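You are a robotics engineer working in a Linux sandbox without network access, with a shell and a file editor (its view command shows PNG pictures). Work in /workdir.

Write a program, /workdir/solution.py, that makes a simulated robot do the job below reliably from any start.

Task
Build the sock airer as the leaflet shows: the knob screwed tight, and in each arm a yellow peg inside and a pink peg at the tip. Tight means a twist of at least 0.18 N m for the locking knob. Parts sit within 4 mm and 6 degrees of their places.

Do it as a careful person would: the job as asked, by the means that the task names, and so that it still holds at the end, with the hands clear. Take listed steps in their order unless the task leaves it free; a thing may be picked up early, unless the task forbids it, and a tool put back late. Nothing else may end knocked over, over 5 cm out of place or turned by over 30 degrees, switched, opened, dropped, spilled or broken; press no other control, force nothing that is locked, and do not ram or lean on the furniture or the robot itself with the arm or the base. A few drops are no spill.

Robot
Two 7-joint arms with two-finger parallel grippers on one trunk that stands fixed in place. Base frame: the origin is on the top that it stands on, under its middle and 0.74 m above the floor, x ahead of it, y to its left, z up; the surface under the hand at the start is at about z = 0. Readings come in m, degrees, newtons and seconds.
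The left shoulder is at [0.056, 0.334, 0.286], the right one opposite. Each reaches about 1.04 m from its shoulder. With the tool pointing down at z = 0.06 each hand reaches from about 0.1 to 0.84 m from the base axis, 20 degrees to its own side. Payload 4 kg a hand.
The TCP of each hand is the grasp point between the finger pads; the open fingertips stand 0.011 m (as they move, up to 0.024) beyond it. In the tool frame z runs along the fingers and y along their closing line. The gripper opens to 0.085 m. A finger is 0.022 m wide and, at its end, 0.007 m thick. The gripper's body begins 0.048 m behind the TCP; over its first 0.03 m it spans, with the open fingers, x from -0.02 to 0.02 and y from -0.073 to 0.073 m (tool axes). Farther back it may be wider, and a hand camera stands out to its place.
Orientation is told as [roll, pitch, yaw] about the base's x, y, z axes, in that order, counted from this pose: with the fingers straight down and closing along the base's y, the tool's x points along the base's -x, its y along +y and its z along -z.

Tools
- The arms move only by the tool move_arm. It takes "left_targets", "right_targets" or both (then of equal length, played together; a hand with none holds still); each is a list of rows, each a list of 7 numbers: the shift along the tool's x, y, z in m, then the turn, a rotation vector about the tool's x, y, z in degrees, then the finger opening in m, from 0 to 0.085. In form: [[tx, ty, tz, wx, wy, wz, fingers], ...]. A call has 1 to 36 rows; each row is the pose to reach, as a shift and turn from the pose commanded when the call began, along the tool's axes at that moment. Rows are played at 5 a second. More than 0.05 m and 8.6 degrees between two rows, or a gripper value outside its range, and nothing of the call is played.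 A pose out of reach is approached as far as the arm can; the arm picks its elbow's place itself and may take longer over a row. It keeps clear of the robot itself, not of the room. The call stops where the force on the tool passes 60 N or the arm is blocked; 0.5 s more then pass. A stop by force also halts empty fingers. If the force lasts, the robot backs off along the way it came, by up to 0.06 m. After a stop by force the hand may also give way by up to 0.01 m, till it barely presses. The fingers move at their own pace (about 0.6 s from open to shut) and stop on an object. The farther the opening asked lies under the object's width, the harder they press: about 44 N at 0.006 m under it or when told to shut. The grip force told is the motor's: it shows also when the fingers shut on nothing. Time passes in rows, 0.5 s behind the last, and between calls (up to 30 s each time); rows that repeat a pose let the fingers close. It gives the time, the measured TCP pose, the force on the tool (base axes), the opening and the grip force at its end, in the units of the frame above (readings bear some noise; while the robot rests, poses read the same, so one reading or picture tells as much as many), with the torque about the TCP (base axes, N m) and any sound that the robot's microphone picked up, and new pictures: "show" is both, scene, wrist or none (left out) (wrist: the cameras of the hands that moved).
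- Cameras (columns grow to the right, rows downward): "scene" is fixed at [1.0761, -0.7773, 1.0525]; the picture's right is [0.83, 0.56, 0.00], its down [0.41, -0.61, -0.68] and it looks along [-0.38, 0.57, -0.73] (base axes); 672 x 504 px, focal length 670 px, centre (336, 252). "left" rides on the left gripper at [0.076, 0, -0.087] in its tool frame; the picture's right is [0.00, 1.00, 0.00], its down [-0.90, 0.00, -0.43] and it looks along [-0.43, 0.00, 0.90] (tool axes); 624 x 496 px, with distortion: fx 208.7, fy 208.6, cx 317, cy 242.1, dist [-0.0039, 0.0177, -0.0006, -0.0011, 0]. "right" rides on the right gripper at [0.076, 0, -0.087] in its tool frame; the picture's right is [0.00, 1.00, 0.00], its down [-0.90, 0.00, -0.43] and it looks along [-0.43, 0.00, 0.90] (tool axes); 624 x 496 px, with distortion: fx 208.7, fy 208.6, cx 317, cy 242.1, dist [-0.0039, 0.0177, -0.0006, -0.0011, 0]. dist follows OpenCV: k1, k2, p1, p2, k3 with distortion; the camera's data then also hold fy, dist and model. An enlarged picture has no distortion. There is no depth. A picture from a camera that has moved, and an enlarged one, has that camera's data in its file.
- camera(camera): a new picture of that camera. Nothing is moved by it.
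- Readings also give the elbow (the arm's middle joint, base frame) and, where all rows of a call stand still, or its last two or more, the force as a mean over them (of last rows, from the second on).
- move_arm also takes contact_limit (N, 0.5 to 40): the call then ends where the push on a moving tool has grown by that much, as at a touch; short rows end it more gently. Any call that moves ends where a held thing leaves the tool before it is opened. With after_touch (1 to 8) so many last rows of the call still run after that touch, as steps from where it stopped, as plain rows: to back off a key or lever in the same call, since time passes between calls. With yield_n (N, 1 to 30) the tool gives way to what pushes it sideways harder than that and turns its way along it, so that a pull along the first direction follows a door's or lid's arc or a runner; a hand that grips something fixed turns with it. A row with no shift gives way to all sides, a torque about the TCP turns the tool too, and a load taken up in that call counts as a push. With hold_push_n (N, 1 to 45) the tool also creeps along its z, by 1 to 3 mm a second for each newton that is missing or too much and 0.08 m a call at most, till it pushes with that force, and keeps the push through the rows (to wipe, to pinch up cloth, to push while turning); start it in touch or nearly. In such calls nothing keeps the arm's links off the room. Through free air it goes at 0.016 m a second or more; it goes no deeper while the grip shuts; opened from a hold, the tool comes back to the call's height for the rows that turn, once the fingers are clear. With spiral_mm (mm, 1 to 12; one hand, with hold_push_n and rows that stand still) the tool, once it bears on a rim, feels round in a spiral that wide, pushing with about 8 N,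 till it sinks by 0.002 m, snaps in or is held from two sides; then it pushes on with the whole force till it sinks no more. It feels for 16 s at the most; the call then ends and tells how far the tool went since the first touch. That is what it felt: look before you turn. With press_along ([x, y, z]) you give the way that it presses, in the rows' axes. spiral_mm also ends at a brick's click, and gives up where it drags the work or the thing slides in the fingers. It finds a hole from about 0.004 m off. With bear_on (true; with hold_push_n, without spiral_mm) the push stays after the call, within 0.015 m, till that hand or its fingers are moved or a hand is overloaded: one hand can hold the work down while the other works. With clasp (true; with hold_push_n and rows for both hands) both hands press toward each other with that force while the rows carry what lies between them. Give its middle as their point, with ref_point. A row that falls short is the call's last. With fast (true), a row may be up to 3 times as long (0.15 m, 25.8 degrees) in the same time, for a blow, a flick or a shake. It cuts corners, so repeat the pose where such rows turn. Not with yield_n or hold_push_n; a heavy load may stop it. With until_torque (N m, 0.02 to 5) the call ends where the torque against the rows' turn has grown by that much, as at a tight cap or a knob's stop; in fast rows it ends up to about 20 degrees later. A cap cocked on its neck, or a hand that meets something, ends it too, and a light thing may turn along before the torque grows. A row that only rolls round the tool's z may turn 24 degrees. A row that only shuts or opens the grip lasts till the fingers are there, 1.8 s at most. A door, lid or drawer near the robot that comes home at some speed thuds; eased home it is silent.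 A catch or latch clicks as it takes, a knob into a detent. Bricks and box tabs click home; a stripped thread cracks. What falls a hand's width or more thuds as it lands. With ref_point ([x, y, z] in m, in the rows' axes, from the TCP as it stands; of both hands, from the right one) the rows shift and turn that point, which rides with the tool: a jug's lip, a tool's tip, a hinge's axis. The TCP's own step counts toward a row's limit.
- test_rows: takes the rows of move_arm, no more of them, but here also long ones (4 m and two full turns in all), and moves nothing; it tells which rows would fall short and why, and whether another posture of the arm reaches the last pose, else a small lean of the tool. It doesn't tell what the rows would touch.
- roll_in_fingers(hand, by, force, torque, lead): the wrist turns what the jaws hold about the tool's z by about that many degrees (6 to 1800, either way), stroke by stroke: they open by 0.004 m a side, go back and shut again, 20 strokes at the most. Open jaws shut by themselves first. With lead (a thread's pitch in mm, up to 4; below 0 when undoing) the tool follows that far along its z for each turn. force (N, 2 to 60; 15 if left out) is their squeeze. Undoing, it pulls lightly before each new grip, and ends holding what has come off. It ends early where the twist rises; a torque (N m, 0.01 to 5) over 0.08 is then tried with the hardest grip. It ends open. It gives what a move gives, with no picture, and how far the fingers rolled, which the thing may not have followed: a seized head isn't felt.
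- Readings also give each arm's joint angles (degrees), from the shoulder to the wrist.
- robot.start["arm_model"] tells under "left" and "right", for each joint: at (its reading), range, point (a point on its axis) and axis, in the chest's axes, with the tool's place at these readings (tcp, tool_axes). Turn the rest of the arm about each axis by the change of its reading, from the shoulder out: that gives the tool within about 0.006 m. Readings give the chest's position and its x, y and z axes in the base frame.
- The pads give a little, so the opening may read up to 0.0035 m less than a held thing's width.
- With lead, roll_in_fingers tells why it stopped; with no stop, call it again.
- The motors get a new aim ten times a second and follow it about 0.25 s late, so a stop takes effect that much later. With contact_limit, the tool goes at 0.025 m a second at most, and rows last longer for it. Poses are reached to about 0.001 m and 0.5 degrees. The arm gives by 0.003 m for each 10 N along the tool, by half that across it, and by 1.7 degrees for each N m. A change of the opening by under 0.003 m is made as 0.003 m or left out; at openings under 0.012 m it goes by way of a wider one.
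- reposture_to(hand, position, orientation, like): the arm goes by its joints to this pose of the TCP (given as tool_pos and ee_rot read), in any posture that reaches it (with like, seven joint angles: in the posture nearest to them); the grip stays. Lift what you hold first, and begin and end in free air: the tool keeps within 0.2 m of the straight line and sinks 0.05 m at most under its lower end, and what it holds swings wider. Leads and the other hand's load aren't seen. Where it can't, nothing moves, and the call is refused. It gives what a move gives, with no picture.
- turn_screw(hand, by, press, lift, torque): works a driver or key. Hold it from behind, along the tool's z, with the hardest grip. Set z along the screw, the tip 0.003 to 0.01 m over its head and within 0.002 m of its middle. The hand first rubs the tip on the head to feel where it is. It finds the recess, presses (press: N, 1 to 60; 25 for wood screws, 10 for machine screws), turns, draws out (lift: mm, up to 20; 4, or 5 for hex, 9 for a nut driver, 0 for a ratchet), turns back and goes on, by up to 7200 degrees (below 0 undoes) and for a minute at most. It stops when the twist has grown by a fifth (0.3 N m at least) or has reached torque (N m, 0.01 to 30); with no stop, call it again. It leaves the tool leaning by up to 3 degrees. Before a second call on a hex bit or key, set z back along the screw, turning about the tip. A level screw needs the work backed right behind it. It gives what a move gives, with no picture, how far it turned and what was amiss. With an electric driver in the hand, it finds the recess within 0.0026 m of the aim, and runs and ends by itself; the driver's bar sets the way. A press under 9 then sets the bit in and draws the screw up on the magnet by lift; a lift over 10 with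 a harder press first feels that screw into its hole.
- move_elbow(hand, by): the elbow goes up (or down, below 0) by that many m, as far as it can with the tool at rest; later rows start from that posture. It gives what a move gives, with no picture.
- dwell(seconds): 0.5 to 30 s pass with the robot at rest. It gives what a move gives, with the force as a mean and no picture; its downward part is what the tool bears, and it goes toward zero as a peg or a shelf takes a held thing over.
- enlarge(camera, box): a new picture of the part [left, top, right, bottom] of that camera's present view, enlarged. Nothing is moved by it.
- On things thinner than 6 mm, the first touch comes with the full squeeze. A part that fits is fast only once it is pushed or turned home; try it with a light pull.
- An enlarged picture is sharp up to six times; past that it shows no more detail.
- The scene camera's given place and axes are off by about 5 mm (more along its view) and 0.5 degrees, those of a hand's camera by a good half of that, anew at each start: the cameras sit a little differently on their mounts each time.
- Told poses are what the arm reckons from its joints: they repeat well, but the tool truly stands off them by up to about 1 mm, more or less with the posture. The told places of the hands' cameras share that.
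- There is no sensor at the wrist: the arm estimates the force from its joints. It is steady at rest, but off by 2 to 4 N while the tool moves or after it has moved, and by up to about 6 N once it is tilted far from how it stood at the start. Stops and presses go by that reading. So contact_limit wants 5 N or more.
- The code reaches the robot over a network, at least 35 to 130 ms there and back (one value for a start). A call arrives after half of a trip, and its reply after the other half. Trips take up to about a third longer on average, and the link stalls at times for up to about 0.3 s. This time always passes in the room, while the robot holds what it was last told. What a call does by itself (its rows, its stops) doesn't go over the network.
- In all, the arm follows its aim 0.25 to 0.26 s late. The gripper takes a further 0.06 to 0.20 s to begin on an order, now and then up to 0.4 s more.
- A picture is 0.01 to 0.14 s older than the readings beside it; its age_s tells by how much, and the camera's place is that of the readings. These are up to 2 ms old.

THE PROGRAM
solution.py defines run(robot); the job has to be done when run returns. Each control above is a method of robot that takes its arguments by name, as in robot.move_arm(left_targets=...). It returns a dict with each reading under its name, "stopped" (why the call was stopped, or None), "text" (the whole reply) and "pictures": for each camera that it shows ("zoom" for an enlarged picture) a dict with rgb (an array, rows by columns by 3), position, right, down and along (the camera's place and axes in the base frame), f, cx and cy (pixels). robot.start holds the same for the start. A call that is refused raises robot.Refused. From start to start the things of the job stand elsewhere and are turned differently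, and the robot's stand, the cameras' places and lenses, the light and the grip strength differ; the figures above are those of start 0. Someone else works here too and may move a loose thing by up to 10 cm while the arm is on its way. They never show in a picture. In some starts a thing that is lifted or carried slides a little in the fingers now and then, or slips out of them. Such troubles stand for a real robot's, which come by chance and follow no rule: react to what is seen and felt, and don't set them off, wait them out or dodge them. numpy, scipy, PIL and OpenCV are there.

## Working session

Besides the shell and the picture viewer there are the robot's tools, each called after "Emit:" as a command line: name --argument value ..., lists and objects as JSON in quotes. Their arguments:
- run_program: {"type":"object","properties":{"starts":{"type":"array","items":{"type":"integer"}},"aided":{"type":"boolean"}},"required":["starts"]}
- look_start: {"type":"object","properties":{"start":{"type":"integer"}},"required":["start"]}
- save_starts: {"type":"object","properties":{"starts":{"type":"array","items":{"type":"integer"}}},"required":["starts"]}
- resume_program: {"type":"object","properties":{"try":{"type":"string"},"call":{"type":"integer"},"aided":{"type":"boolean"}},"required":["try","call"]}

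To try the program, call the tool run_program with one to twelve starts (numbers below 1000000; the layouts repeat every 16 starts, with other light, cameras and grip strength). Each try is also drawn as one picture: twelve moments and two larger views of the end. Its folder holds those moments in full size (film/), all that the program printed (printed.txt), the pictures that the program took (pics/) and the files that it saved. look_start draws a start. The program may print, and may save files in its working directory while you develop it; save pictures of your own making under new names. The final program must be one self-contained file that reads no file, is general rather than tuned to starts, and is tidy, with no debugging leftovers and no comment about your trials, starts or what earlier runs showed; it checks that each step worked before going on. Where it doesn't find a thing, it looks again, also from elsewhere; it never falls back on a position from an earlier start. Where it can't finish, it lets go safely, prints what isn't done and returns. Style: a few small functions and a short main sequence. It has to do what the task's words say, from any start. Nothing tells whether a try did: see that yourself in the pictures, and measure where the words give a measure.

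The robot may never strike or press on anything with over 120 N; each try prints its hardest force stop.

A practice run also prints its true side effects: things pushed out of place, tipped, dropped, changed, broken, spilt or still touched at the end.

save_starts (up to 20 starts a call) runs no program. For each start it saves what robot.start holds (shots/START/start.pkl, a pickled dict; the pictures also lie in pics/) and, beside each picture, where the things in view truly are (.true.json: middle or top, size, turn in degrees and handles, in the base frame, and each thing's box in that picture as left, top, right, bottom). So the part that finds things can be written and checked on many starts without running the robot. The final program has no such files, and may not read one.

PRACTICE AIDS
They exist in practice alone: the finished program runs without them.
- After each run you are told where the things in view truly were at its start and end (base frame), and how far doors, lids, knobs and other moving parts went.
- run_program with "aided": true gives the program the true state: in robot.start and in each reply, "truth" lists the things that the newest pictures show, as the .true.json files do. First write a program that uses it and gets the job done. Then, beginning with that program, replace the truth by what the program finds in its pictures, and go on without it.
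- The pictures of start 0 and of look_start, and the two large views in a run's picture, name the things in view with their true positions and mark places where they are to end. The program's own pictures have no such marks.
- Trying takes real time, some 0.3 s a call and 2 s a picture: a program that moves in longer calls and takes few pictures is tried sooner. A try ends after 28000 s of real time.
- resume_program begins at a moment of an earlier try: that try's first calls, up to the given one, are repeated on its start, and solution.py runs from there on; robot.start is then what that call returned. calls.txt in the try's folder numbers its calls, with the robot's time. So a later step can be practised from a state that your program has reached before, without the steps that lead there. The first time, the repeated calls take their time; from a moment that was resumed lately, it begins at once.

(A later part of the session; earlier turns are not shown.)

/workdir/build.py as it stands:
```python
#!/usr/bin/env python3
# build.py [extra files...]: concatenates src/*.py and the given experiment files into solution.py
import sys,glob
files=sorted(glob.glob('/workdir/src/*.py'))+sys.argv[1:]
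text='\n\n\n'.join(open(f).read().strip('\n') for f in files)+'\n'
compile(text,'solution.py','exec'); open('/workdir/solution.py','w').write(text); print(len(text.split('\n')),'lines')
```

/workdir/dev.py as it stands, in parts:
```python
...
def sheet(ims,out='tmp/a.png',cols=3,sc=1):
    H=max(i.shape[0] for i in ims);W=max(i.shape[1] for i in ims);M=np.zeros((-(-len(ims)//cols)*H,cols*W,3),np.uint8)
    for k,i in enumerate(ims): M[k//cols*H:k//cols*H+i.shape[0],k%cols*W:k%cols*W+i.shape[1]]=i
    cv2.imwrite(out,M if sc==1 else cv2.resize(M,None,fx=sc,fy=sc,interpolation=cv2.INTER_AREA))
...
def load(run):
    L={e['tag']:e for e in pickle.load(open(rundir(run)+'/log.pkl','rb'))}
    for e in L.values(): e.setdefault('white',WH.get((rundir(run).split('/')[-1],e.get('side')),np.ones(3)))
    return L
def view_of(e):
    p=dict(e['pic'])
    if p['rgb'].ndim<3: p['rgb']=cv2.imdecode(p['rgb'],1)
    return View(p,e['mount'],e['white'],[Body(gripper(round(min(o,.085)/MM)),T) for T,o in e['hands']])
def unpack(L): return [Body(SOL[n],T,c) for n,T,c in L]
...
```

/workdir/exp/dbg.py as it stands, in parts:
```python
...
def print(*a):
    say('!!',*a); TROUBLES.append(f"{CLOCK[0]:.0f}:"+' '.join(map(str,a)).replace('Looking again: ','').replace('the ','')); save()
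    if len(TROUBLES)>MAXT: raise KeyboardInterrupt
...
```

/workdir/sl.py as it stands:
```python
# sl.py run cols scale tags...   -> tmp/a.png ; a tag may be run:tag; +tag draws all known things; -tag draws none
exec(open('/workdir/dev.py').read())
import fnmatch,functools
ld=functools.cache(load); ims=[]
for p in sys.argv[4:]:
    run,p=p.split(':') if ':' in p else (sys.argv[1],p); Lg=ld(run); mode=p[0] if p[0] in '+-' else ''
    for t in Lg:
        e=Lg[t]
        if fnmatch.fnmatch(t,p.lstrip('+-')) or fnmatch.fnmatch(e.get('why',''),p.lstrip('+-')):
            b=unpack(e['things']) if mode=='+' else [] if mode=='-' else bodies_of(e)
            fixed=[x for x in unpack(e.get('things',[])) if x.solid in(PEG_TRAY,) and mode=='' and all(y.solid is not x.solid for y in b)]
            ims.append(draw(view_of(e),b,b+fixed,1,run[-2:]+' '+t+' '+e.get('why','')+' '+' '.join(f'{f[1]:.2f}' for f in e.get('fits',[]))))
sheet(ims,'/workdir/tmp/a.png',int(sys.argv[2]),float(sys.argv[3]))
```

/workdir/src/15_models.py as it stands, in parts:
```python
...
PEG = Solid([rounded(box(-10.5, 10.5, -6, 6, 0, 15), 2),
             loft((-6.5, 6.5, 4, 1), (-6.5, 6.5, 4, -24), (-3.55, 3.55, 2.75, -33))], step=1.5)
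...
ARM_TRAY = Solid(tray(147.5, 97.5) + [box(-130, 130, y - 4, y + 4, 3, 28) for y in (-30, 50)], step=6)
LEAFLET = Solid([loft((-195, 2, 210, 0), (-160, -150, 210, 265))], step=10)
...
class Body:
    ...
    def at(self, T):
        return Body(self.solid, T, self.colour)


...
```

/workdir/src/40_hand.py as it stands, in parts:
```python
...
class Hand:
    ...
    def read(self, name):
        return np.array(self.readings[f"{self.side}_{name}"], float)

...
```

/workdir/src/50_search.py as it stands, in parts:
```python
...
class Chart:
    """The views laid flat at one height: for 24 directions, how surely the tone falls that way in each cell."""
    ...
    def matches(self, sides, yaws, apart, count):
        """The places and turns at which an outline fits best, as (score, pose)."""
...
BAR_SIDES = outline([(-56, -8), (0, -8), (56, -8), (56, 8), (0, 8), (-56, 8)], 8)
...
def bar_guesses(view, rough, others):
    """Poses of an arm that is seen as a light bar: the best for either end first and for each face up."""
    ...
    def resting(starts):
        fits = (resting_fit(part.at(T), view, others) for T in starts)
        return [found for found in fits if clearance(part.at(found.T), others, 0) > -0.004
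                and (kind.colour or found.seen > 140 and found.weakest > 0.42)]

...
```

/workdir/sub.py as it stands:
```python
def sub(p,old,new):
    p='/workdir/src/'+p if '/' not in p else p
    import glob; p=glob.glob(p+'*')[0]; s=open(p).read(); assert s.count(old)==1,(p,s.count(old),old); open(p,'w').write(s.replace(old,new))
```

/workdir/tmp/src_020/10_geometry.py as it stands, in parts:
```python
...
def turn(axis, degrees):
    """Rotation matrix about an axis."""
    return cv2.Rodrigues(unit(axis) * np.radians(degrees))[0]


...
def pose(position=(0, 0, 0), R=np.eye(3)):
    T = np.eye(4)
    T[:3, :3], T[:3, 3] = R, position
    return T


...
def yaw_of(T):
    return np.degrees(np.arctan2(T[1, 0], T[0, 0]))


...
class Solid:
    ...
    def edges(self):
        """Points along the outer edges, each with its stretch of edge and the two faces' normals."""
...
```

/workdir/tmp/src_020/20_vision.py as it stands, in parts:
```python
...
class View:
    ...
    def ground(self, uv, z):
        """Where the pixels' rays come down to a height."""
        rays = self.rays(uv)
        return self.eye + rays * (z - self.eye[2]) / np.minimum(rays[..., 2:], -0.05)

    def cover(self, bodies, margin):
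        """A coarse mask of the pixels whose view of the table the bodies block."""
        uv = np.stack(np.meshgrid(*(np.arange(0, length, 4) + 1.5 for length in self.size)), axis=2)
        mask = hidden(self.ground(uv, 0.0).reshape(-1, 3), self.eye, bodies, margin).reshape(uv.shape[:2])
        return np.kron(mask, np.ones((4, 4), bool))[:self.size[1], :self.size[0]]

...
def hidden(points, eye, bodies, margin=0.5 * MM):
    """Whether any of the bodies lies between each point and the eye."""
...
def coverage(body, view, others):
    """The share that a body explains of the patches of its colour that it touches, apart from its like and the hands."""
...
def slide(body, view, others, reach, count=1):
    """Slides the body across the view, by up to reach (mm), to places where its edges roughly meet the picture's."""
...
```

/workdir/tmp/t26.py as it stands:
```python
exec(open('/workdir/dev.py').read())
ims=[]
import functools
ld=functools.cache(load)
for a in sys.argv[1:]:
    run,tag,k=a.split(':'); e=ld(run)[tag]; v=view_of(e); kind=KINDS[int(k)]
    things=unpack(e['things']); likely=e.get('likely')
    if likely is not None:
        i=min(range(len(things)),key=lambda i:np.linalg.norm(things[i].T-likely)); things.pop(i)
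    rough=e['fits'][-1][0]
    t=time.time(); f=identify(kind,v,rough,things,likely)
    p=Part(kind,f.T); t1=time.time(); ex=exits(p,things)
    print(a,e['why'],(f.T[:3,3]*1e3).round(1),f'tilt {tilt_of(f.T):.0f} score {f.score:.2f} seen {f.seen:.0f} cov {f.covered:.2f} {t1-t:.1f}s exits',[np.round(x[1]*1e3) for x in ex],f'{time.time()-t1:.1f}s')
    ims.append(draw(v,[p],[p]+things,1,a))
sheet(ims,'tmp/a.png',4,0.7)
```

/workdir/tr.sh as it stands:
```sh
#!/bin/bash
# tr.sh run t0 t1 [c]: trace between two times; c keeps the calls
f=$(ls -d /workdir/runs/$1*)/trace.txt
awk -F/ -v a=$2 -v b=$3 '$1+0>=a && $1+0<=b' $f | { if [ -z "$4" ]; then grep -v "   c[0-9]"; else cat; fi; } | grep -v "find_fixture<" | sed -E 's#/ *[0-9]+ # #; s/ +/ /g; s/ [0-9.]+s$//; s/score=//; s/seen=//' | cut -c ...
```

View /workdir/tmp/a.png

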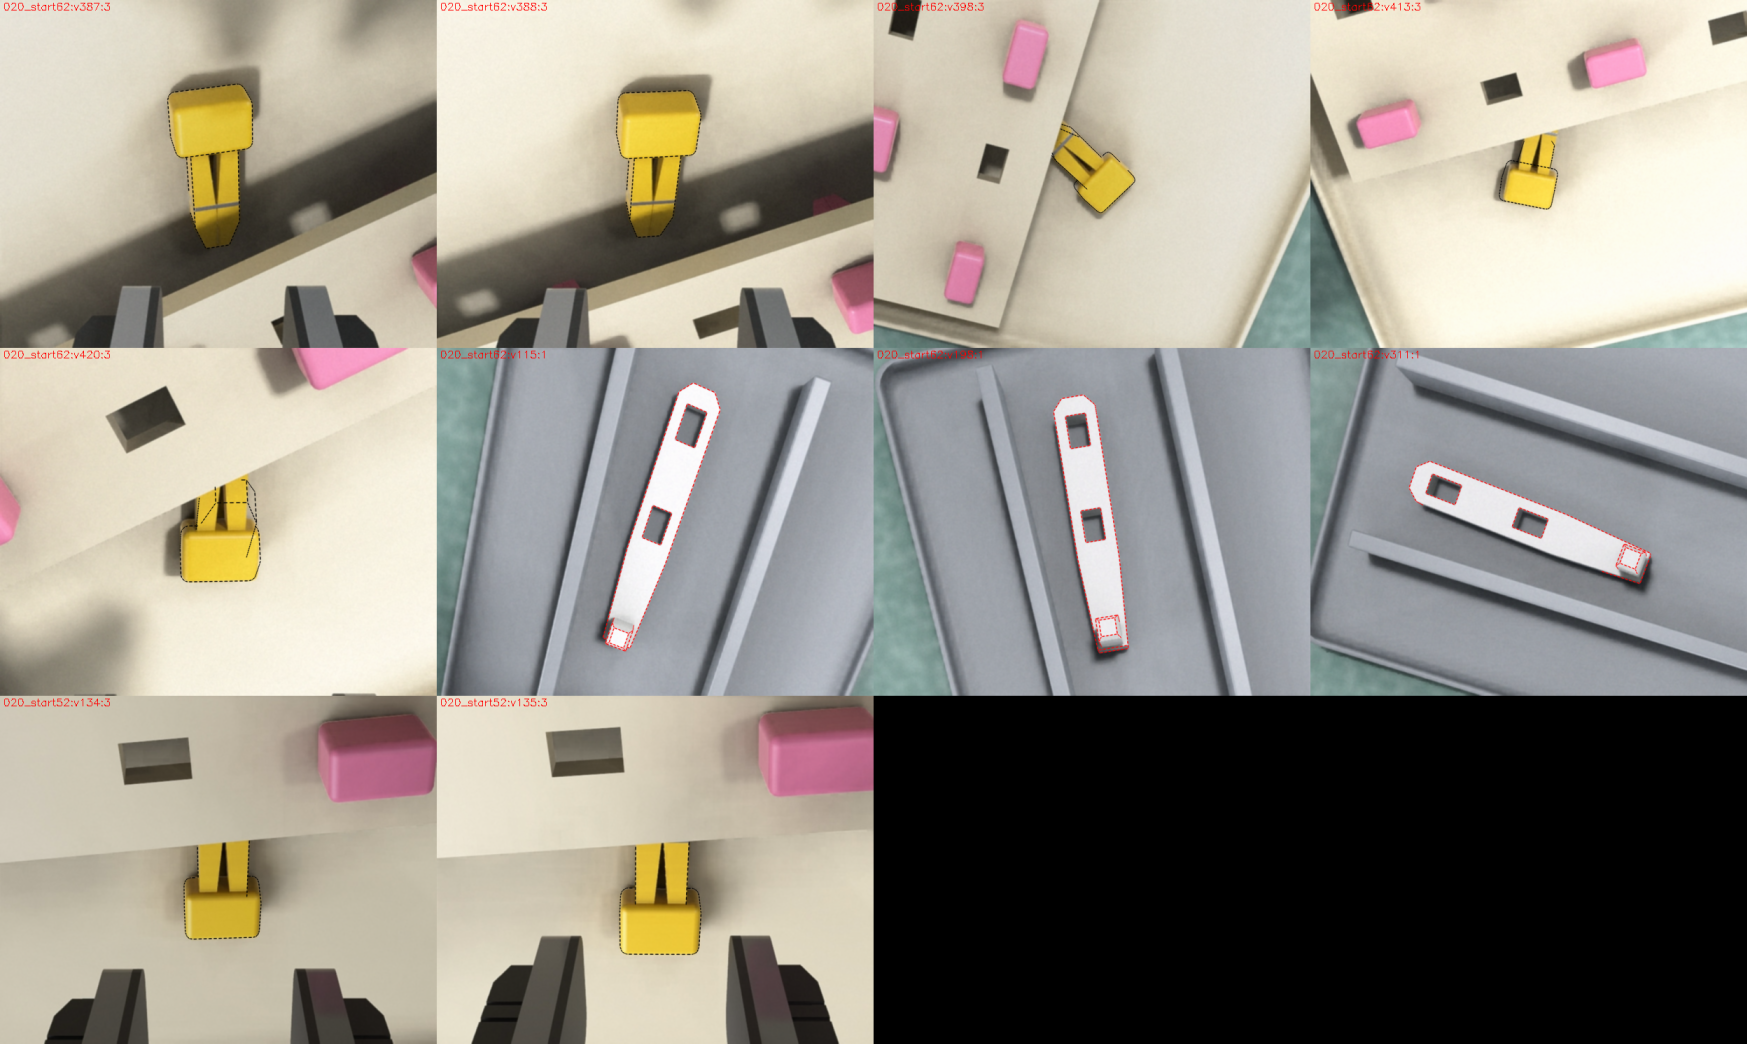

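```bash
cd /workdir && python3 - <<'E'
from sub import sub
sub('50','''def resting_fit(part, view, others):''','''def lying_guesses(peg, view, patch, others):
    """Poses of a peg that lies flat at a patch, for when a part of it is hidden."""
    slid = []
    for yaw, (roll, z) in itertools.product(range(0, 360, 10), ((0, 0.013), (90, 0.01))):
        R = turn(Z, yaw) @ turn(Y, 90) @ turn(Z, roll)
        slid += slide(peg.at(pose(view.ground(patch.mean(axis=0), z), R)), view, others, 12.5)
    slid = [found._replace(covered=coverage(peg.at(found.T), view, others)) for found in slid]
    return [found.T for found in sorted(slid, key=lambda found: -found.evidence)[:4]]


def resting_fit(part, view, others):''')
sub('50','''                        if kind.colour else bar_guesses(view, rough, others))
''','''                        if kind.colour else bar_guesses(view, rough, others))
        fits += resting(lying_guesses(part, view, patch, others) if kind.solid is PEG else ())
''')
E
python3 tmp/t26.py 020_start62:v387:3 020_start62:v388:3 020_start62:v398:3 020_start62:v413:3 020_start62:v420:3 020_start52:v134:3 020_start52:v135:3
```

```text
020_start62:v387:3 measure_loose<pick_up [186.2 207.7   9.9] tilt 85 score 0.77 seen 144 cov 1.00 1.4s exits [array([-11., -11.,   2.]), array([-11., -11.,  11.]), array([-32.,   0.,   2.]), array([-23., -23.,   2.])] 0.0s
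020_start62:v388:3 measure_loose<pick_up [185.4 207.3  10.1] tilt 85 score 0.77 seen 139 cov 1.00 1.2s exits [array([-11., -11.,   2.]), array([-11., -11.,  11.]), array([-32.,   0.,   2.]), array([-23., -23.,   2.])] 0.0s
020_start62:v398:3 explore<survey [187.1 208.1  10. ] tilt 86 score 0.76 seen 109 cov 1.00 0.9s exits [array([-11., -11.,   2.]), array([-11., -11.,  11.]), array([-32.,   0.,   2.]), array([-23., -23.,   2.])] 0.0s
020_start62:v413:3 explore<survey [187.6 209.    9.5] tilt 86 score 0.86 seen 87 cov 1.00 0.9s exits [array([-11., -11.,   2.]), array([-11., -11.,  11.]), array([-32.,   0.,   2.]), array([-23., -23.,   2.])] 0.0s
020_start62:v420:3 measure_loose<pick_up [186.6 209.    9.5] tilt 86 score 0.88 seen 74 cov 1.00 1.2s exits [array([-11., -11.,   2.]), array([ -0., -16.,   2.]), array([-11., -11.,  11.]), array([ -0., -16.,  11.])] 0.0s
020_start52:v134:3 measure_loose<pick_up [423.3 255.3   9.6] tilt 91 score 0.76 seen 79 cov 1.00 1.1s exits [array([-11.,  11.,   2.]), array([-16.,   0.,   2.]), array([-11., -11.,   2.]), array([-11.,  11.,  11.])] 0.0s
020_start52:v135:3 measure_loose<pick_up [423.9 255.   10.4] tilt 92 score 0.77 seen 84 cov 1.00 1.1s exits [array([-11.,  11.,   2.]), array([-16.,   0.,   2.]), array([-11., -11.,   2.]), array([-11.,  11.,  11.])] 0.0s
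```

```bash
cd /workdir && python3 build.py exp/dbg.py && python3 -m py_compile solution.py && python3 -m pyflakes solution.py 2>/dev/null | head
```

```text
2187 lines
```

Emit:
run_program --starts '[67,72,75,77]' --aided true

```text
start 67: the program ran to its end; ended at 2129 s after 1193 calls; force stops 0; side effects: none; picture: runs/023_start67/film.png
truly, at the start (base frame, m): airer stand middle [0.544, -0.061, 0.077], turned -42.0 degrees; airer hub middle [0.445, 0.195, 0.017], turned 90.0 degrees; airer arm middle [0.636, -0.382, 0.015], turned -93.0 degrees; yellow sock peg middle [0.615, 0.179, 0.029], turned 90.0 degrees; pink sock peg middle [0.615, 0.223, 0.029], turned 90.0 degrees; airer arm middle [0.583, -0.32, 0.023], turned 92.0 degrees; yellow sock peg middle [0.615, 0.267, 0.029], turned 90.0 degrees; pink sock peg middle [0.615, 0.311, 0.029], turned 90.0 degrees; airer arm middle [0.537, -0.322, 0.023], turned 92.0 degrees; yellow sock peg middle [0.57, 0.223, 0.029], turned 90.0 degrees; pink sock peg middle [0.578, 0.1, 0.024], turned -88.0 degrees; airer arm middle [0.491, -0.324, 0.023], turned 92.0 degrees; yellow sock peg middle [0.57, 0.311, 0.029], turned 90.0 degrees; pink sock peg middle [0.57, 0.267, 0.029], turned 90.0 degrees; airer arm middle [0.445, -0.326, 0.023], turned 92.0 degrees; yellow sock peg middle [0.53, 0.095, 0.024], turned -159.0 degrees
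truly, at the end (base frame, m): airer stand middle [0.544, -0.061, 0.077], turned -42.0 degrees; airer hub middle [0.544, -0.062, 0.118], turned 18.0 degrees; airer arm middle [0.636, -0.382, 0.015], turned -93.0 degrees; yellow sock peg middle [0.615, 0.179, 0.029], turned 90.0 degrees; pink sock peg middle [0.615, 0.223, 0.029], turned 90.0 degrees; airer arm middle [0.583, -0.32, 0.023], turned 92.0 degrees; yellow sock peg middle [0.615, 0.267, 0.029], turned 90.0 degrees; pink sock peg middle [0.615, 0.311, 0.029], turned 90.0 degrees; airer arm middle [0.537, -0.322, 0.023], turned 92.0 degrees; yellow sock peg middle [0.57, 0.223, 0.029], turned 90.0 degrees; pink sock peg middle [0.578, 0.1, 0.024], turned -88.0 degrees; airer arm middle [0.491, -0.324, 0.023], turned 92.0 degrees; yellow sock peg middle [0.57, 0.311, 0.029], turned 90.0 degrees; pink sock peg middle [0.57, 0.267, 0.029], turned 90.0 degrees; airer arm middle [0.445, -0.326, 0.023], turned 92.0 degrees; yellow sock peg middle [0.53, 0.095, 0.024], turned -159.0 degrees
367:no arm is in sight. | 662:no arm is in sight. | 756:there is no room to grip arm. | 1030:no arm is in sight. | 1214:arm is not where it was. | 1373:there is no room to grip arm. | 1652:no arm is in sight. | 1934:no arm is in sight. | 2129:arm is not where it was. real 3073s

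start 72: the program ran to its end; ended at 912 s after 565 calls; force stops 0; side effects: none; picture: runs/023_start72/film.png
truly, at the start (base frame, m): airer stand middle [0.441, -0.004, 0.077], turned -121.0 degrees; airer hub middle [0.212, 0.134, 0.017], turned 135.0 degrees; airer arm middle [0.72, -0.163, 0.01], turned 45.0 degrees; yellow sock peg middle [0.374, 0.162, 0.024], turned 153.0 degrees; pink sock peg middle [0.312, 0.274, 0.029], turned 135.0 degrees; airer arm middle [0.622, -0.123, 0.01], turned -116.0 degrees; yellow sock peg middle [0.281, 0.306, 0.029], turned 135.0 degrees; pink sock peg middle [0.25, 0.337, 0.029], turned 135.0 degrees; airer arm middle [0.694, -0.231, 0.023], turned 136.0 degrees; yellow sock peg middle [0.281, 0.243, 0.029], turned 135.0 degrees; pink sock peg middle [0.338, 0.188, 0.028], turned -140.0 degrees; airer arm middle [0.643, -0.241, 0.023], turned 135.0 degrees; yellow sock peg middle [0.187, 0.32, 0.028], turned -79.0 degrees; pink sock peg middle [0.25, 0.274, 0.029], turned 135.0 degrees; airer arm middle [0.61, -0.273, 0.023], turned 135.0 degrees; yellow sock peg middle [0.303, 0.084, 0.024], turned 87.0 degrees
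truly, at the end (base frame, m): airer stand middle [0.442, -0.004, 0.077], turned -122.0 degrees; airer hub middle [0.442, -0.004, 0.118], turned 58.0 degrees; airer arm middle [0.403, -0.066, 0.126], turned -122.0 degrees; yellow sock peg middle [0.476, -0.068, 0.132], turned -62.0 degrees; pink sock peg middle [0.312, 0.274, 0.029], turned 135.0 degrees; airer arm middle [0.368, -0.001, 0.126], turned 178.0 degrees; yellow sock peg middle [0.281, 0.306, 0.029], turned 135.0 degrees; pink sock peg middle [0.25, 0.337, 0.029], turned 135.0 degrees; airer arm middle [0.476, -0.068, 0.125], turned -61.0 degrees; yellow sock peg middle [0.281, 0.243, 0.029], turned 135.0 degrees; pink sock peg middle [0.338, 0.188, 0.028], turned -140.0 degrees; airer arm middle [0.408, 0.061, 0.125], turned 118.0 degrees; yellow sock peg middle [0.187, 0.32, 0.028], turned -79.0 degrees; pink sock peg middle [0.25, 0.274, 0.029], turned 135.0 degrees; airer arm middle [0.516, -0.007, 0.125], turned -2.0 degrees; yellow sock peg middle [0.515, -0.007, 0.132], turned -1.0 degrees
878, in change_posture
    self.play(self.route(high(self.T), obstacles, ()) or [])
              ~~~~~~~~~~^^^^^^^^^^^^^^^^^^^^^^^^^^^^^
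  File "solution.py", line 855, in route
    if margins[1:].min() < min(3, margins[0] - 1) or np.abs(np.diff(postures, axis=0)).max() > 30:
       ~~~~~~~~~~~~~~~^^
    return umr_minimum(a, axis, None, out, keepdims, initial, where)
ValueError: zero-size array to reduction operation minimum which has no identity

282:fingers did not get part. | 379:right hand found no way to its goal. | 761:there is no room to grip yellow peg. | 838:right hand found no way to its goal. | 890:right hand found no way to its goal. real 1203s

start 75: the simulator could not run this start; take another

start 77: the program ran to its end; ended at 682 s after 494 calls; force stops 0; side effects: airer arm5 is still touched; picture: runs/023_start77/film.png
truly, at the start (base frame, m): airer stand middle [0.409, -0.019, 0.077], turned 15.0 degrees; airer hub middle [0.147, 0.392, 0.013], turned 161.0 degrees; airer arm middle [0.741, -0.129, 0.022], turned -58.0 degrees; yellow sock peg middle [0.344, 0.243, 0.029], turned 135.0 degrees; pink sock peg middle [0.312, 0.274, 0.029], turned 135.0 degrees; airer arm middle [0.661, -0.014, 0.01], turned 30.0 degrees; yellow sock peg middle [0.281, 0.306, 0.029], turned 135.0 degrees; pink sock peg middle [0.25, 0.337, 0.029], turned 135.0 degrees; airer arm middle [0.662, -0.168, 0.023], turned 130.0 degrees; yellow sock peg middle [0.281, 0.243, 0.029], turned 135.0 degrees; pink sock peg middle [0.378, 0.156, 0.024], turned -167.0 degrees; airer arm middle [0.627, -0.198, 0.023], turned 130.0 degrees; yellow sock peg middle [0.218, 0.305, 0.029], turned 135.0 degrees; pink sock peg middle [0.25, 0.274, 0.029], turned 135.0 degrees; airer arm middle [0.592, -0.228, 0.023], turned 130.0 degrees; yellow sock peg middle [0.305, 0.093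, 0.024], turned -172.0 degrees
truly, at the end (base frame, m): airer stand middle [0.409, -0.019, 0.077], turned 15.0 degrees; airer hub middle [0.409, -0.019, 0.118], turned 15.0 degrees; airer arm middle [0.391, -0.09, 0.123], turned -105.0 degrees; yellow sock peg middle [0.344, 0.243, 0.029], turned 135.0 degrees; pink sock peg middle [0.312, 0.274, 0.029], turned 135.0 degrees; airer arm middle [0.357, 0.032, 0.123], turned 135.0 degrees; yellow sock peg middle [0.281, 0.306, 0.029], turned 135.0 degrees; pink sock peg middle [0.25, 0.337, 0.029], turned 135.0 degrees; airer arm middle [0.48, 0.0, 0.123], turned 15.0 degrees; yellow sock peg middle [0.281, 0.243, 0.029], turned 135.0 degrees; pink sock peg middle [0.378, 0.156, 0.024], turned -167.0 degrees; airer arm middle [0.428, 0.052, 0.123], turned 75.0 degrees; yellow sock peg middle [0.218, 0.305, 0.029], turned 135.0 degrees; pink sock peg middle [0.25, 0.274, 0.029], turned 135.0 degrees; airer arm middle [0.462, -0.07, 0.123], turned -45.0 degrees; yellow sock peg middle [0.305, 0.093, 0.024], turned -172.0 degrees
196:part slipped out of fingers. | 425:arm is not where it was. | 523:arm and its seat are not seen as they should be. | 556:arm and its seat are not seen as they should be. | 593:arm and its seat are not seen as they should be. | 614:there is no place to put part down. | 638:there is no place to put part down. | 660:there is no place to put part down. | 682:there is no place to put part down. real 920s
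```

```bash
cd /workdir && W=190 ./tr.sh 023_start67 0 380 | grep -v "^ *[0-9.]* *truth" | head -90
```

```text
 40.5 fit v6 calibrate_camera<get_bearings STAND p=[544.7 -60.7 -0. ] yaw=0.6 tilt=0.1 0.80 2149 cov=1.00 d=[ 0. 0. -0. 0. -0. -0.]
 40.5 fit v6 measure_hexagon<calibrate_camera HEXAGON p=[544.6 -61. -0.2] yaw=18.1 tilt=0.0 0.74 259 cov=1.00 d=[-0.1 -0.3 -0.2 0. -0. 17.6]
 63.8 fit v9 calibrate_camera<get_bearings STAND p=[545.2 -62.2 -0.4] yaw=18.1 tilt=0.1 0.84 1949 cov=1.00 d=[ 0. 0. -0. 0. -0. -0.]
 63.8 fit v9 measure_hexagon<calibrate_camera HEXAGON p=[545. -62.2 -0.2] yaw=18.0 tilt=0.0 0.70 302 cov=1.00 d=[-0.2 -0.1 -0.2 -0. -0. -0.1]
 63.8 >> survey hub
 63.8 >> explore 
 74.0 fit v13 explore<survey ARM_TRAY p=[ 514.2 -319.6 -0.6] yaw=2.4 tilt=0.0 0.58 2179 cov=1.00 d=[-1.2 -3.6 -0.6 0. -0. 0.3]
 74.0 >> explore 
 79.7 fit v15 explore<survey PEG_TRAY p=[531.6 244.5 -0.3] yaw=-0.2 tilt=0.1 0.57 2493 cov=1.00 d=[-0.5 3.5 -0.3 0. -0.1 -0.3]
 79.7 idn v16 explore<survey hub p=[447.5 297.1 43.2] yaw=115.5 tilt=120.0 0.11 411 cov=0.85
 79.7 idn v17 explore<survey hub p=[446.3 195.1 3.6] yaw=89.7 tilt=0.2 0.74 533 cov=1.00
 79.7 idn v18 explore<survey locking knob p=[447. 294.8 4.4] yaw=119.8 tilt=0.2 0.78 279 cov=1.00
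 79.7 idn v19 explore<survey yellow peg p=[526.4 266.7 38. ] yaw=89.9 tilt=0.2 0.82 73 cov=1.00
 79.7 idn v20 explore<survey yellow peg p=[571.1 222.5 38. ] yaw=89.9 tilt=0.3 0.80 74 cov=1.00
 79.7 idn v21 explore<survey yellow peg p=[571.6 310.3 38. ] yaw=89.9 tilt=0.4 0.82 80 cov=1.00
 79.7 idn v22 explore<survey yellow peg p=[616.1 266.3 38. ] yaw=89.1 tilt=0.5 0.74 81 cov=1.00
 79.7 idn v23 explore<survey yellow peg p=[615.7 178.4 38. ] yaw=90.2 tilt=0.6 0.80 81 cov=1.00
 79.7 idn v24 explore<survey yellow peg p=[530.6 95.2 32.5] yaw=20.7 tilt=0.5 0.80 126 cov=1.00
 79.7 idn v25 explore<survey pink peg p=[526.2 222.6 38. ] yaw=89.9 tilt=0.0 0.87 72 cov=1.00
 79.7 idn v26 explore<survey pink peg p=[571.4 266.4 38. ] yaw=89.9 tilt=0.3 0.91 75 cov=1.00
 79.7 idn v27 explore<survey pink peg p=[526.5 310.5 38. ] yaw=89.5 tilt=0.1 0.81 78 cov=1.00
 79.7 idn v28 explore<survey pink peg p=[616. 222.2 38. ] yaw=89.6 tilt=0.1 0.61 80 cov=1.00
 79.7 idn v29 explore<survey pink peg p=[616.3 310.1 38. ] yaw=89.6 tilt=0.1 0.77 88 cov=1.00
 79.7 idn v30 explore<survey pink peg p=[578.4 99.9 32.1] yaw=91.2 tilt=0.5 0.67 108 cov=1.00
 79.7 >> pick_up hub
 79.7 plan pickup {'cost': 0.177, 'part': array([446., 195., 4.]), 'hand': 'left', 'grasp': ((0, 0, -1), 62), 'opening': 76}
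 89.3 fit v31 measure_loose<pick_up blueHUB p=[446.3 194.6 3.6] yaw=89.7 tilt=0.3 0.75 535 cov=1.00 d=[ 0. -0.4 -0. 0.1 0. 0. ]
 89.3 idn v31 measure_loose<pick_up hub p=[446.3 194.5 3.6] yaw=89.8 tilt=0.1 0.76 537 cov=1.00 d=[ 0.1 -0.6 0. -0.2 0. 0.1]
 89.3 plan pickup {'cost': 0.112, 'part': array([446., 194., 4.]), 'hand': 'left', 'grasp': ((0, 0, -1), 62), 'opening': 76}
 101.6 fit v32 held_fit<measure_held blueHUB p=[446.7 194. 97.4] yaw=89.6 tilt=0.8 0.77 578 cov=1.00 d=[-0.3 0.8 -6.3 -0.1 0.1 -0.1]
 101.6 >> insert left 
 105.3 fit v33 held_fit<measure_held blueHUB p=[516.6 -47.5 172.1] yaw=17.9 tilt=0.1 0.77 599 cov=1.00 d=[ 0.4 0.2 -4.7 -0. -0. -0. ]
 105.3 fit v34 measure_seat<sight_seat STAND p=[545.5 -62.2 -0.5] yaw=18.0 tilt=0.1 0.84 390 cov=1.00 d=[ 0.3 -0. -0.5 0. -0.1 0. ]
 105.3 fit v34 measure_hexagon<measure_seat HEXAGON p=[545.3 -62.3 -0.1] yaw=18.0 tilt=0.0 0.78 102 cov=1.00 d=[ 0. -0.1 -0.1 0. -0. -0. ]
 106.5 >> enter left 
 110.9 << enter [-1.1 2. -0.4]
 110.9 >> push left hub 
 116.2 << push 0.019600000000000006
 116.2 fit v35 held_fit<measure_held blueHUB p=[545.2 -62.3 106.3] yaw=18.0 tilt=0.2 0.73 569 cov=1.00 d=[ 0.1 0.1 0.6 0.1 -0.2 -0.1]
 116.2 >> leave_in_seat left 
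 118.4 >> inspect hub left
 118.4 fit v36 seated_fit<inspect blueHUB p=[545.3 -62.4 104.5] yaw=18.0 tilt=0.1 0.81 600 cov=1.00 d=[ 0.1 -0.2 -0.1 0.1 -0.1 0. ]
 118.4 << inspect home True
 118.4 >> survey arm
 118.4 >> explore 
 126.3 fit v38 explore<survey ARM_TRAY p=[ 515. -319. 0.4] yaw=2.3 tilt=0.1 0.63 2234 cov=1.00 d=[ 0.9 0.7 0.4 0.1 -0. -0.1]
 126.3 >> explore 
 132.0 fit v40 explore<survey PEG_TRAY p=[531.5 244. -0.6] yaw=-0.2 tilt=0.0 0.67 2546 cov=1.00 d=[-0.1 -0.5 -0.6 0. -0. -0. ]
 132.0 idn v41 explore<survey locking knob p=[446.7 294.3 4.8] yaw=-1.8 tilt=0.2 0.76 273 cov=1.00
 132.0 idn v42 explore<survey yellow peg p=[526.2 266.2 38. ] yaw=89.4 tilt=0.5 0.87 74 cov=1.00
 132.0 idn v43 explore<survey yellow peg p=[571. 222. 38.] yaw=89.4 tilt=0.2 0.81 77 cov=1.00
 132.0 idn v44 explore<survey yellow peg p=[571.4 309.9 38. ] yaw=89.6 tilt=0.2 0.84 85 cov=1.00
 132.0 idn v45 explore<survey yellow peg p=[616.2 265.8 38. ] yaw=89.6 tilt=0.5 0.81 87 cov=1.00
 132.0 idn v46 explore<survey yellow peg p=[615.8 178. 38. ] yaw=89.5 tilt=0.5 0.81 85 cov=1.00
 132.0 idn v47 explore<survey yellow peg p=[530.6 94.6 32.2] yaw=20.8 tilt=0.3 0.85 110 cov=1.00
 132.0 idn v48 explore<survey pink peg p=[526.1 222.2 38. ] yaw=89.8 tilt=0.1 0.73 71 cov=1.00
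 132.0 idn v49 explore<survey pink peg p=[571.1 266. 38. ] yaw=89.6 tilt=0.1 0.83 79 cov=1.00
 132.0 idn v50 explore<survey pink peg p=[526.4 310.1 38. ] yaw=89.3 tilt=0.3 0.84 79 cov=1.00
 132.0 idn v51 explore<survey pink peg p=[616. 221.8 38. ] yaw=89.6 tilt=0.2 0.89 85 cov=1.00
 132.0 idn v52 explore<survey pink peg p=[616.4 309.8 38. ] yaw=89.7 tilt=0.0 0.88 93 cov=1.00
 132.0 idn v53 explore<survey pink peg p=[578.3 99.9 32.9] yaw=91.3 tilt=0.4 0.81 125 cov=1.00
 132.0 >> explore 
 144.0 >> explore 
 152.9 idn v56 explore<survey arm p=[ 585. -270. 25.] yaw=3.0 tilt=0.0 0.00 0 cov=1.00
 152.9 idn v57 explore<survey arm p=[ 490. -275. 25.] yaw=0.0 tilt=0.0 0.00 0 cov=1.00
 152.9 idn v58 explore<survey arm p=[ 537.5 -272.5 25. ] yaw=0.0 tilt=0.0 0.00 0 cov=1.00
 152.9 idn v59 explore<survey arm p=[632.5 -87.5 25. ] yaw=147.0 tilt=0.0 0.00 0 cov=1.00
 152.9 idn v60 explore<survey arm p=[655. -75. 25.] yaw=0.0 tilt=0.0 0.00 0 cov=1.00
 152.9 idn v61 explore<survey arm p=[ 450. -277.5 25. ] yaw=3.0 tilt=0.0 0.00 0 cov=1.00
 152.9 idn v62 explore<survey arm p=[547.5 97.5 25. ] yaw=24.0 tilt=0.0 0.00 0 cov=1.00
 152.9 idn v63 explore<survey arm p=[550. 72.5 25. ] yaw=105.0 tilt=0.0 0.00 0 cov=1.00
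 152.9 idn v64 explore<survey arm p=[ 655. -100. 25.] yaw=162.0 tilt=0.0 0.00 0 cov=1.00
 152.9 idn v65 explore<survey arm p=[547.5 122.5 25. ] yaw=177.0 tilt=0.0 0.00 0 cov=1.00
 152.9 >> explore 
 176.1 idn v67 explore<survey arm p=[ 532.5 -272.5 25. ] yaw=3.0 tilt=0.0 0.00 0 cov=1.00
 176.1 idn v68 explore<survey arm p=[ 440. -275. 25.] yaw=0.0 tilt=0.0 0.00 0 cov=1.00
 176.1 idn v69 explore<survey arm p=[ 582.5 -270. 25. ] yaw=3.0 tilt=0.0 0.00 0 cov=1.00
 176.1 idn v70 explore<survey arm p=[ 485. -275. 25.] yaw=0.0 tilt=0.0 0.00 0 cov=1.00
 176.1 idn v71 explore<survey arm p=[ 480. -132.5 25. ] yaw=66.0 tilt=0.0 0.00 0 cov=1.00
 176.1 idn v72 explore<survey arm p=[617.5 122.5 25. ] yaw=21.0 tilt=0.0 0.00 0 cov=1.00
 176.1 idn v73 explore<survey arm p=[630. 207.5 25. ] yaw=96.0 tilt=0.0 0.00 0 cov=1.00
 176.1 idn v74 explore<survey arm p=[ 615. -262.5 25. ] yaw=21.0 tilt=0.0 0.00 0 cov=1.00
 176.1 idn v75 explore<survey arm p=[ 600. -202.5 25. ] yaw=177.0 tilt=0.0 0.00 0 cov=1.00
 176.1 idn v76 explore<survey arm p=[940. 222.5 25. ] yaw=90.0 tilt=0.0 0.00 0 cov=1.00
 176.1 >> explore 
 202.9 >> explore 
 209.2 fit v79 explore<survey PEG_TRAY p=[530.6 244. -0.6] yaw=-0.1 tilt=0.1 0.67 2391 cov=1.00 d=[-0.9 -0. -0.6 0. 0. 0.1]
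 209.2 idn v80 explore<survey arm p=[640. 182.5 25. ] yaw=96.0 tilt=0.0 0.00 0 cov=1.00
 209.2 idn v81 explore<survey arm p=[600. 352.5 25. ] yaw=0.0 tilt=0.0 0.00 0 cov=1.00
 209.2 idn v82 explore<survey arm p=[647.5 307.5 25. ] yaw=75.0 tilt=0.0 0.00 0 cov=1.00
```

View /workdir/runs/023_start67/film.png

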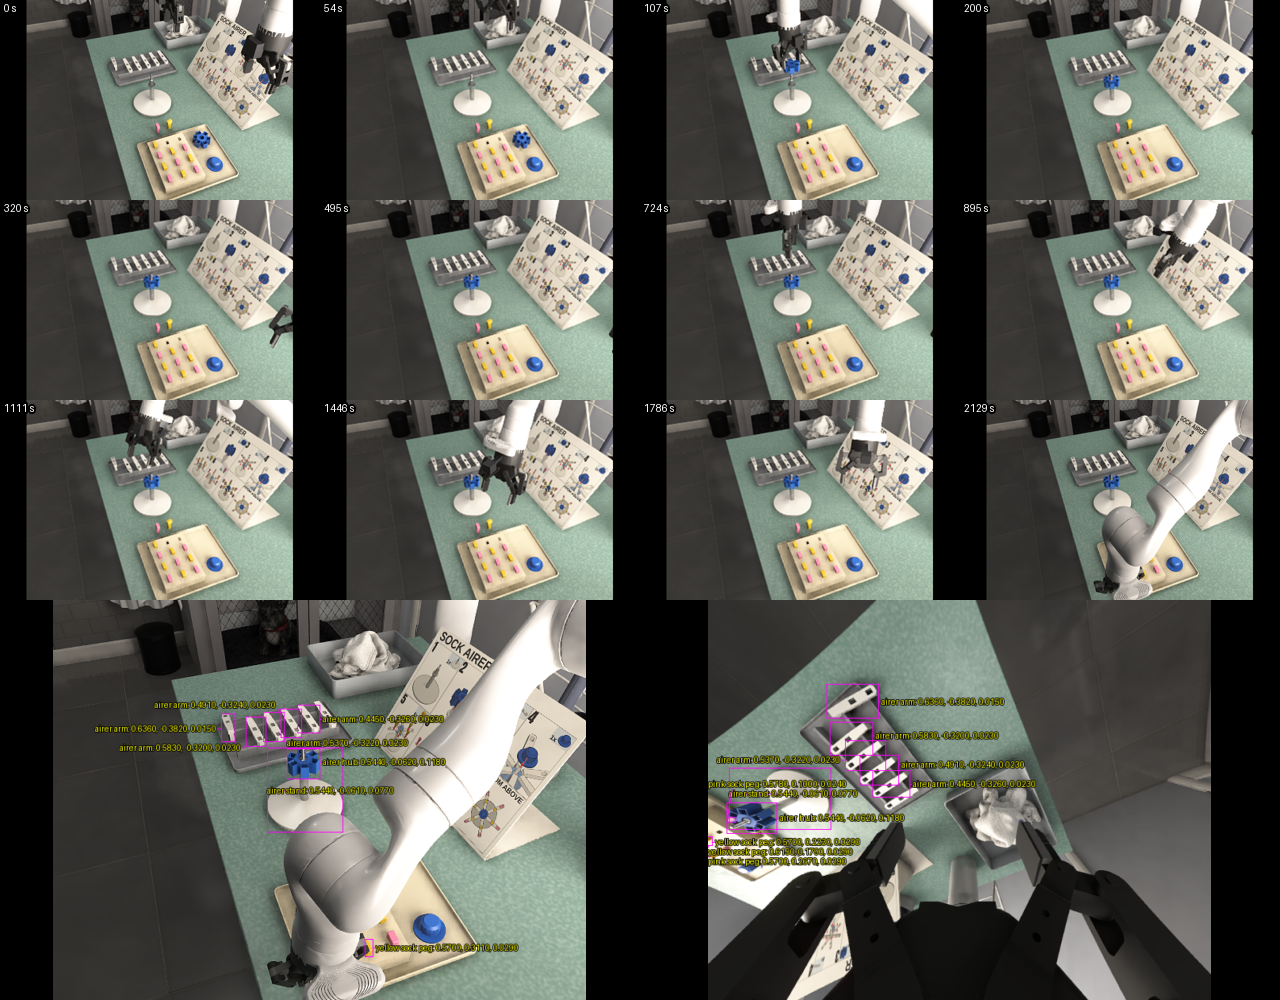

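```bash
cd /workdir && grep "find_fixture<" runs/023_start67/trace.txt | cut -c1-170 | head -16; python3 sl.py 023_start67 3 0.8 +v0 +v1 +v2 +v3 +v4 +v37
```

```text
  25.3/  21  fit v0 find_fixture<find_fixtures LEAFLET p=[293.2  -9.4   0.1] yaw=5.9 tilt=0.1 score=0.67 seen=6929 cov=1.00 d=[-0.8  2.6  0.1 -0.1  0.  -0.1] 0.1s
  25.3/  22  fit v0 find_fixture<find_fixtures STAND p=[540.4 -60.5  -0.2] yaw=0.6 tilt=0.0 score=0.59 seen=7225 cov=1.00 d=[-1.6 -0.5 -0.2 -0.   0.   0.6] 0.5s
  25.3/  23  fit v0 find_fixture<find_fixtures PEG_TRAY p=[532.1 241.   -0.1] yaw=0.1 tilt=0.1 score=0.61 seen=17840 cov=1.00 d=[-1.9  1.  -0.1 -0.  -0.1 -1.9] 0.9s
  25.3/  24  fit v0 find_fixture<find_fixtures ARM_TRAY p=[ 515.4 -316.    -0.5] yaw=2.1 tilt=0.0 score=0.59 seen=16107 cov=1.00 d=[ 1.4  0.  -0.5 -0.   0.   0.1] 1.0s
 412.3/ 559  fit v150 find_fixture<find_fixtures LEAFLET p=[293.1  -7.6   0.1] yaw=5.7 tilt=0.1 score=0.69 seen=6923 cov=1.00 d=[-0.9  4.4  0.1 -0.1  0.1 -0.3] 0.2s
 412.3/ 560  fit v150 find_fixture<find_fixtures STAND p=[544.  -60.8   0.2] yaw=0.1 tilt=0.0 score=0.86 seen=5172 cov=1.00 d=[-2.  -0.8  0.2 -0.   0.   0.1] 0.4s
 412.3/ 560  fit v150 find_fixture<find_fixtures PEG_TRAY p=[530.8 242.6   0.2] yaw=-0.3 tilt=0.0 score=0.64 seen=17875 cov=1.00 d=[-3.2  2.6  0.2  0.  -0.  -0.3] 0.6s
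 412.3/ 561  fit v150 find_fixture<find_fixtures ARM_TRAY p=[ 513.7 -319.    -0. ] yaw=2.3 tilt=0.0 score=0.68 seen=15314 cov=1.00 d=[-0.3  1.  -0.  -0.  -0.   2.3] 0.9s
 700.5/ 981  fit v269 find_fixture<find_fixtures LEAFLET p=[292.3  -7.7   0.2] yaw=5.7 tilt=0.1 score=0.68 seen=6979 cov=1.00 d=[-1.7  4.3  0.2 -0.   0.1 -0.3] 0.1s
 700.5/ 982  fit v269 find_fixture<find_fixtures STAND p=[544.  -60.8   0.2] yaw=-0.0 tilt=0.0 score=0.87 seen=5170 cov=1.00 d=[-2.  -0.8  0.2 -0.  -0.  -0. ] 0.5s
 700.5/ 983  fit v269 find_fixture<find_fixtures PEG_TRAY p=[530.7 243.1   0.3] yaw=-0.3 tilt=0.0 score=0.64 seen=17941 cov=1.00 d=[-3.3  3.1  0.3 -0.  -0.  -0.3] 0.6s
 700.5/ 983  fit v269 find_fixture<find_fixtures ARM_TRAY p=[ 513.9 -318.5    0.2] yaw=2.3 tilt=0.0 score=0.69 seen=15348 cov=1.00 d=[-0.1  1.5  0.2 -0.  -0.   0.3] 0.6s
 795.8/1117  fit v315 find_fixture<find_fixtures LEAFLET p=[292.7  -7.5   0.1] yaw=5.7 tilt=0.1 score=0.68 seen=6980 cov=1.00 d=[-1.3  4.5  0.1 -0.   0.1 -0.3] 0.1s
 795.8/1117  fit v315 find_fixture<find_fixtures STAND p=[544.1 -60.8   0.1] yaw=0.2 tilt=0.0 score=0.88 seen=5182 cov=1.00 d=[-1.9 -0.8  0.1 -0.  -0.   0.2] 0.4s
 795.8/1118  fit v315 find_fixture<find_fixtures PEG_TRAY p=[530.9 242.8   0.2] yaw=-0.3 tilt=0.0 score=0.65 seen=17934 cov=1.00 d=[-3.1  2.8  0.2  0.  -0.  -0.3] 0.6s
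 795.8/1118  fit v315 find_fixture<find_fixtures ARM_TRAY p=[ 513.9 -319.1   -0.2] yaw=2.3 tilt=0.0 score=0.69 seen=15340 cov=1.00 d=[-0.1  0.9 -0.2 -0.   0.   0.3] 0.5s
```

View /workdir/tmp/a.png

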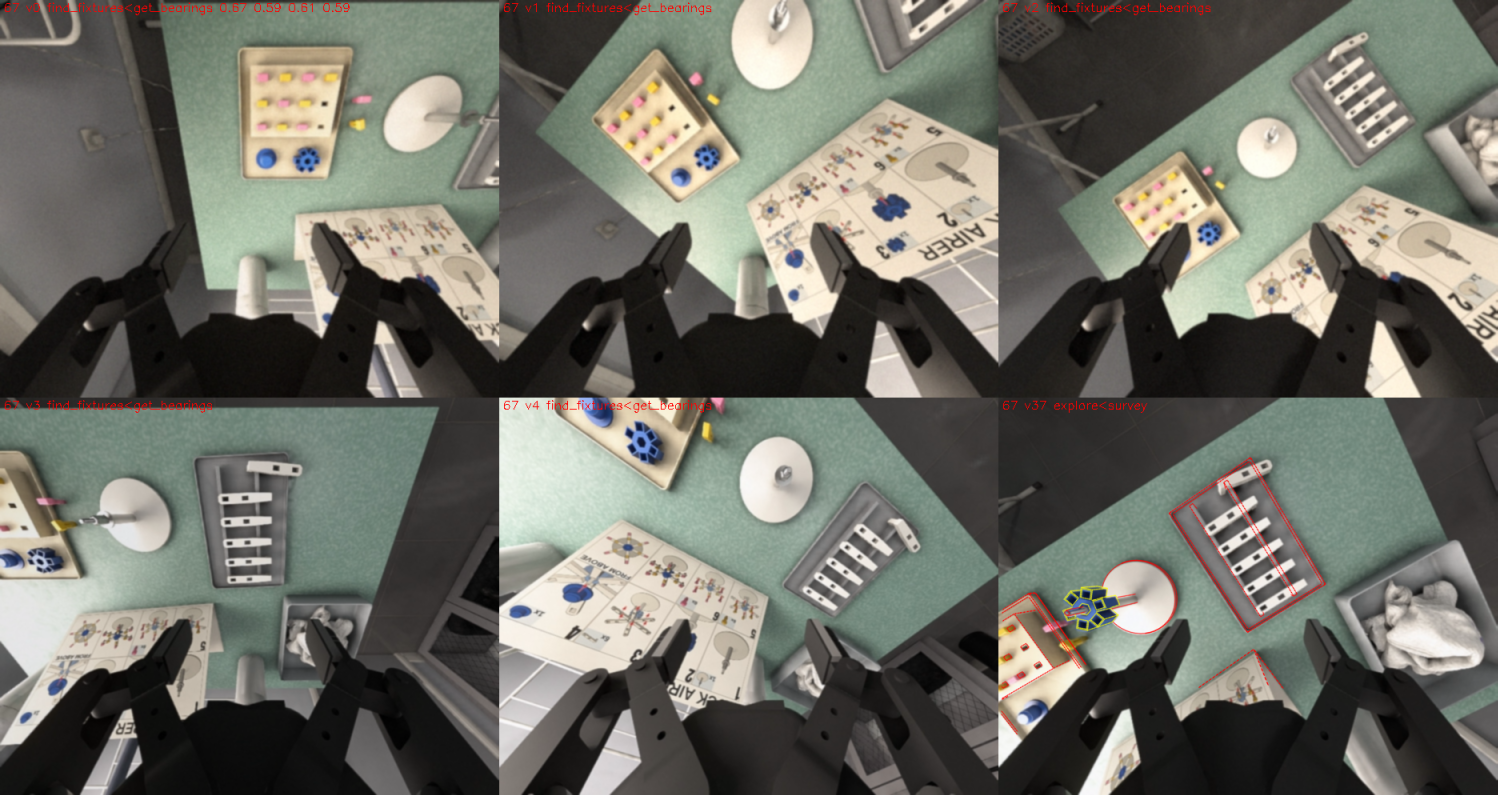

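```bash
cd /workdir && cat > tmp/t27.py <<'E'
exec(open('/workdir/dev.py').read())
e=load('023_start67')['v37']; v=view_of(e); things=unpack(e['things'])
known=[b for b in things if b.solid is LEAFLET]; c=[b for b in things if b.solid is ARM_TRAY][0].middle
ch=Chart([v],known,0.025,c[:2],(0.3,0.3),0.0025,5)
for s,T in ch.matches(BAR_SIDES,range(0,180,3),0.025,10): print(round(s,2),T[:2,3]*1e3,yaw_of(T))
print(e['white'])
t=v.tone; a=cv2.cvtColor(cv2.normalize(t,None,0,255,cv2.NORM_MINMAX).astype(np.uint8),cv2.COLOR_GRAY2BGR)
m=cv2.resize((ch.edges.max(axis=0)*255).clip(0,255).astype(np.uint8),None,fx=2,fy=2)
sheet([a,cv2.cvtColor(m,cv2.COLOR_GRAY2BGR),cv2.cvtColor(v.cover([*v.hands,*known],0.004).astype(np.uint8)*255,cv2.COLOR_GRAY2BGR)],cols=3)
E
python3 tmp/t27.py
```

```text
0.0 [ 214.15 -619.64] 0.0
0.0 [ 214.15 -619.64] 0.0
0.0 [ 214.15 -619.64] 0.0
0.0 [ 214.15 -619.64] 0.0
0.0 [ 214.15 -619.64] 0.0
0.0 [ 214.15 -619.64] 0.0
0.0 [ 214.15 -619.64] 0.0
0.0 [ 214.15 -619.64] 0.0
0.0 [ 214.15 -619.64] 0.0
0.0 [ 214.15 -619.64] 0.0
[1. 1. 1.]
```

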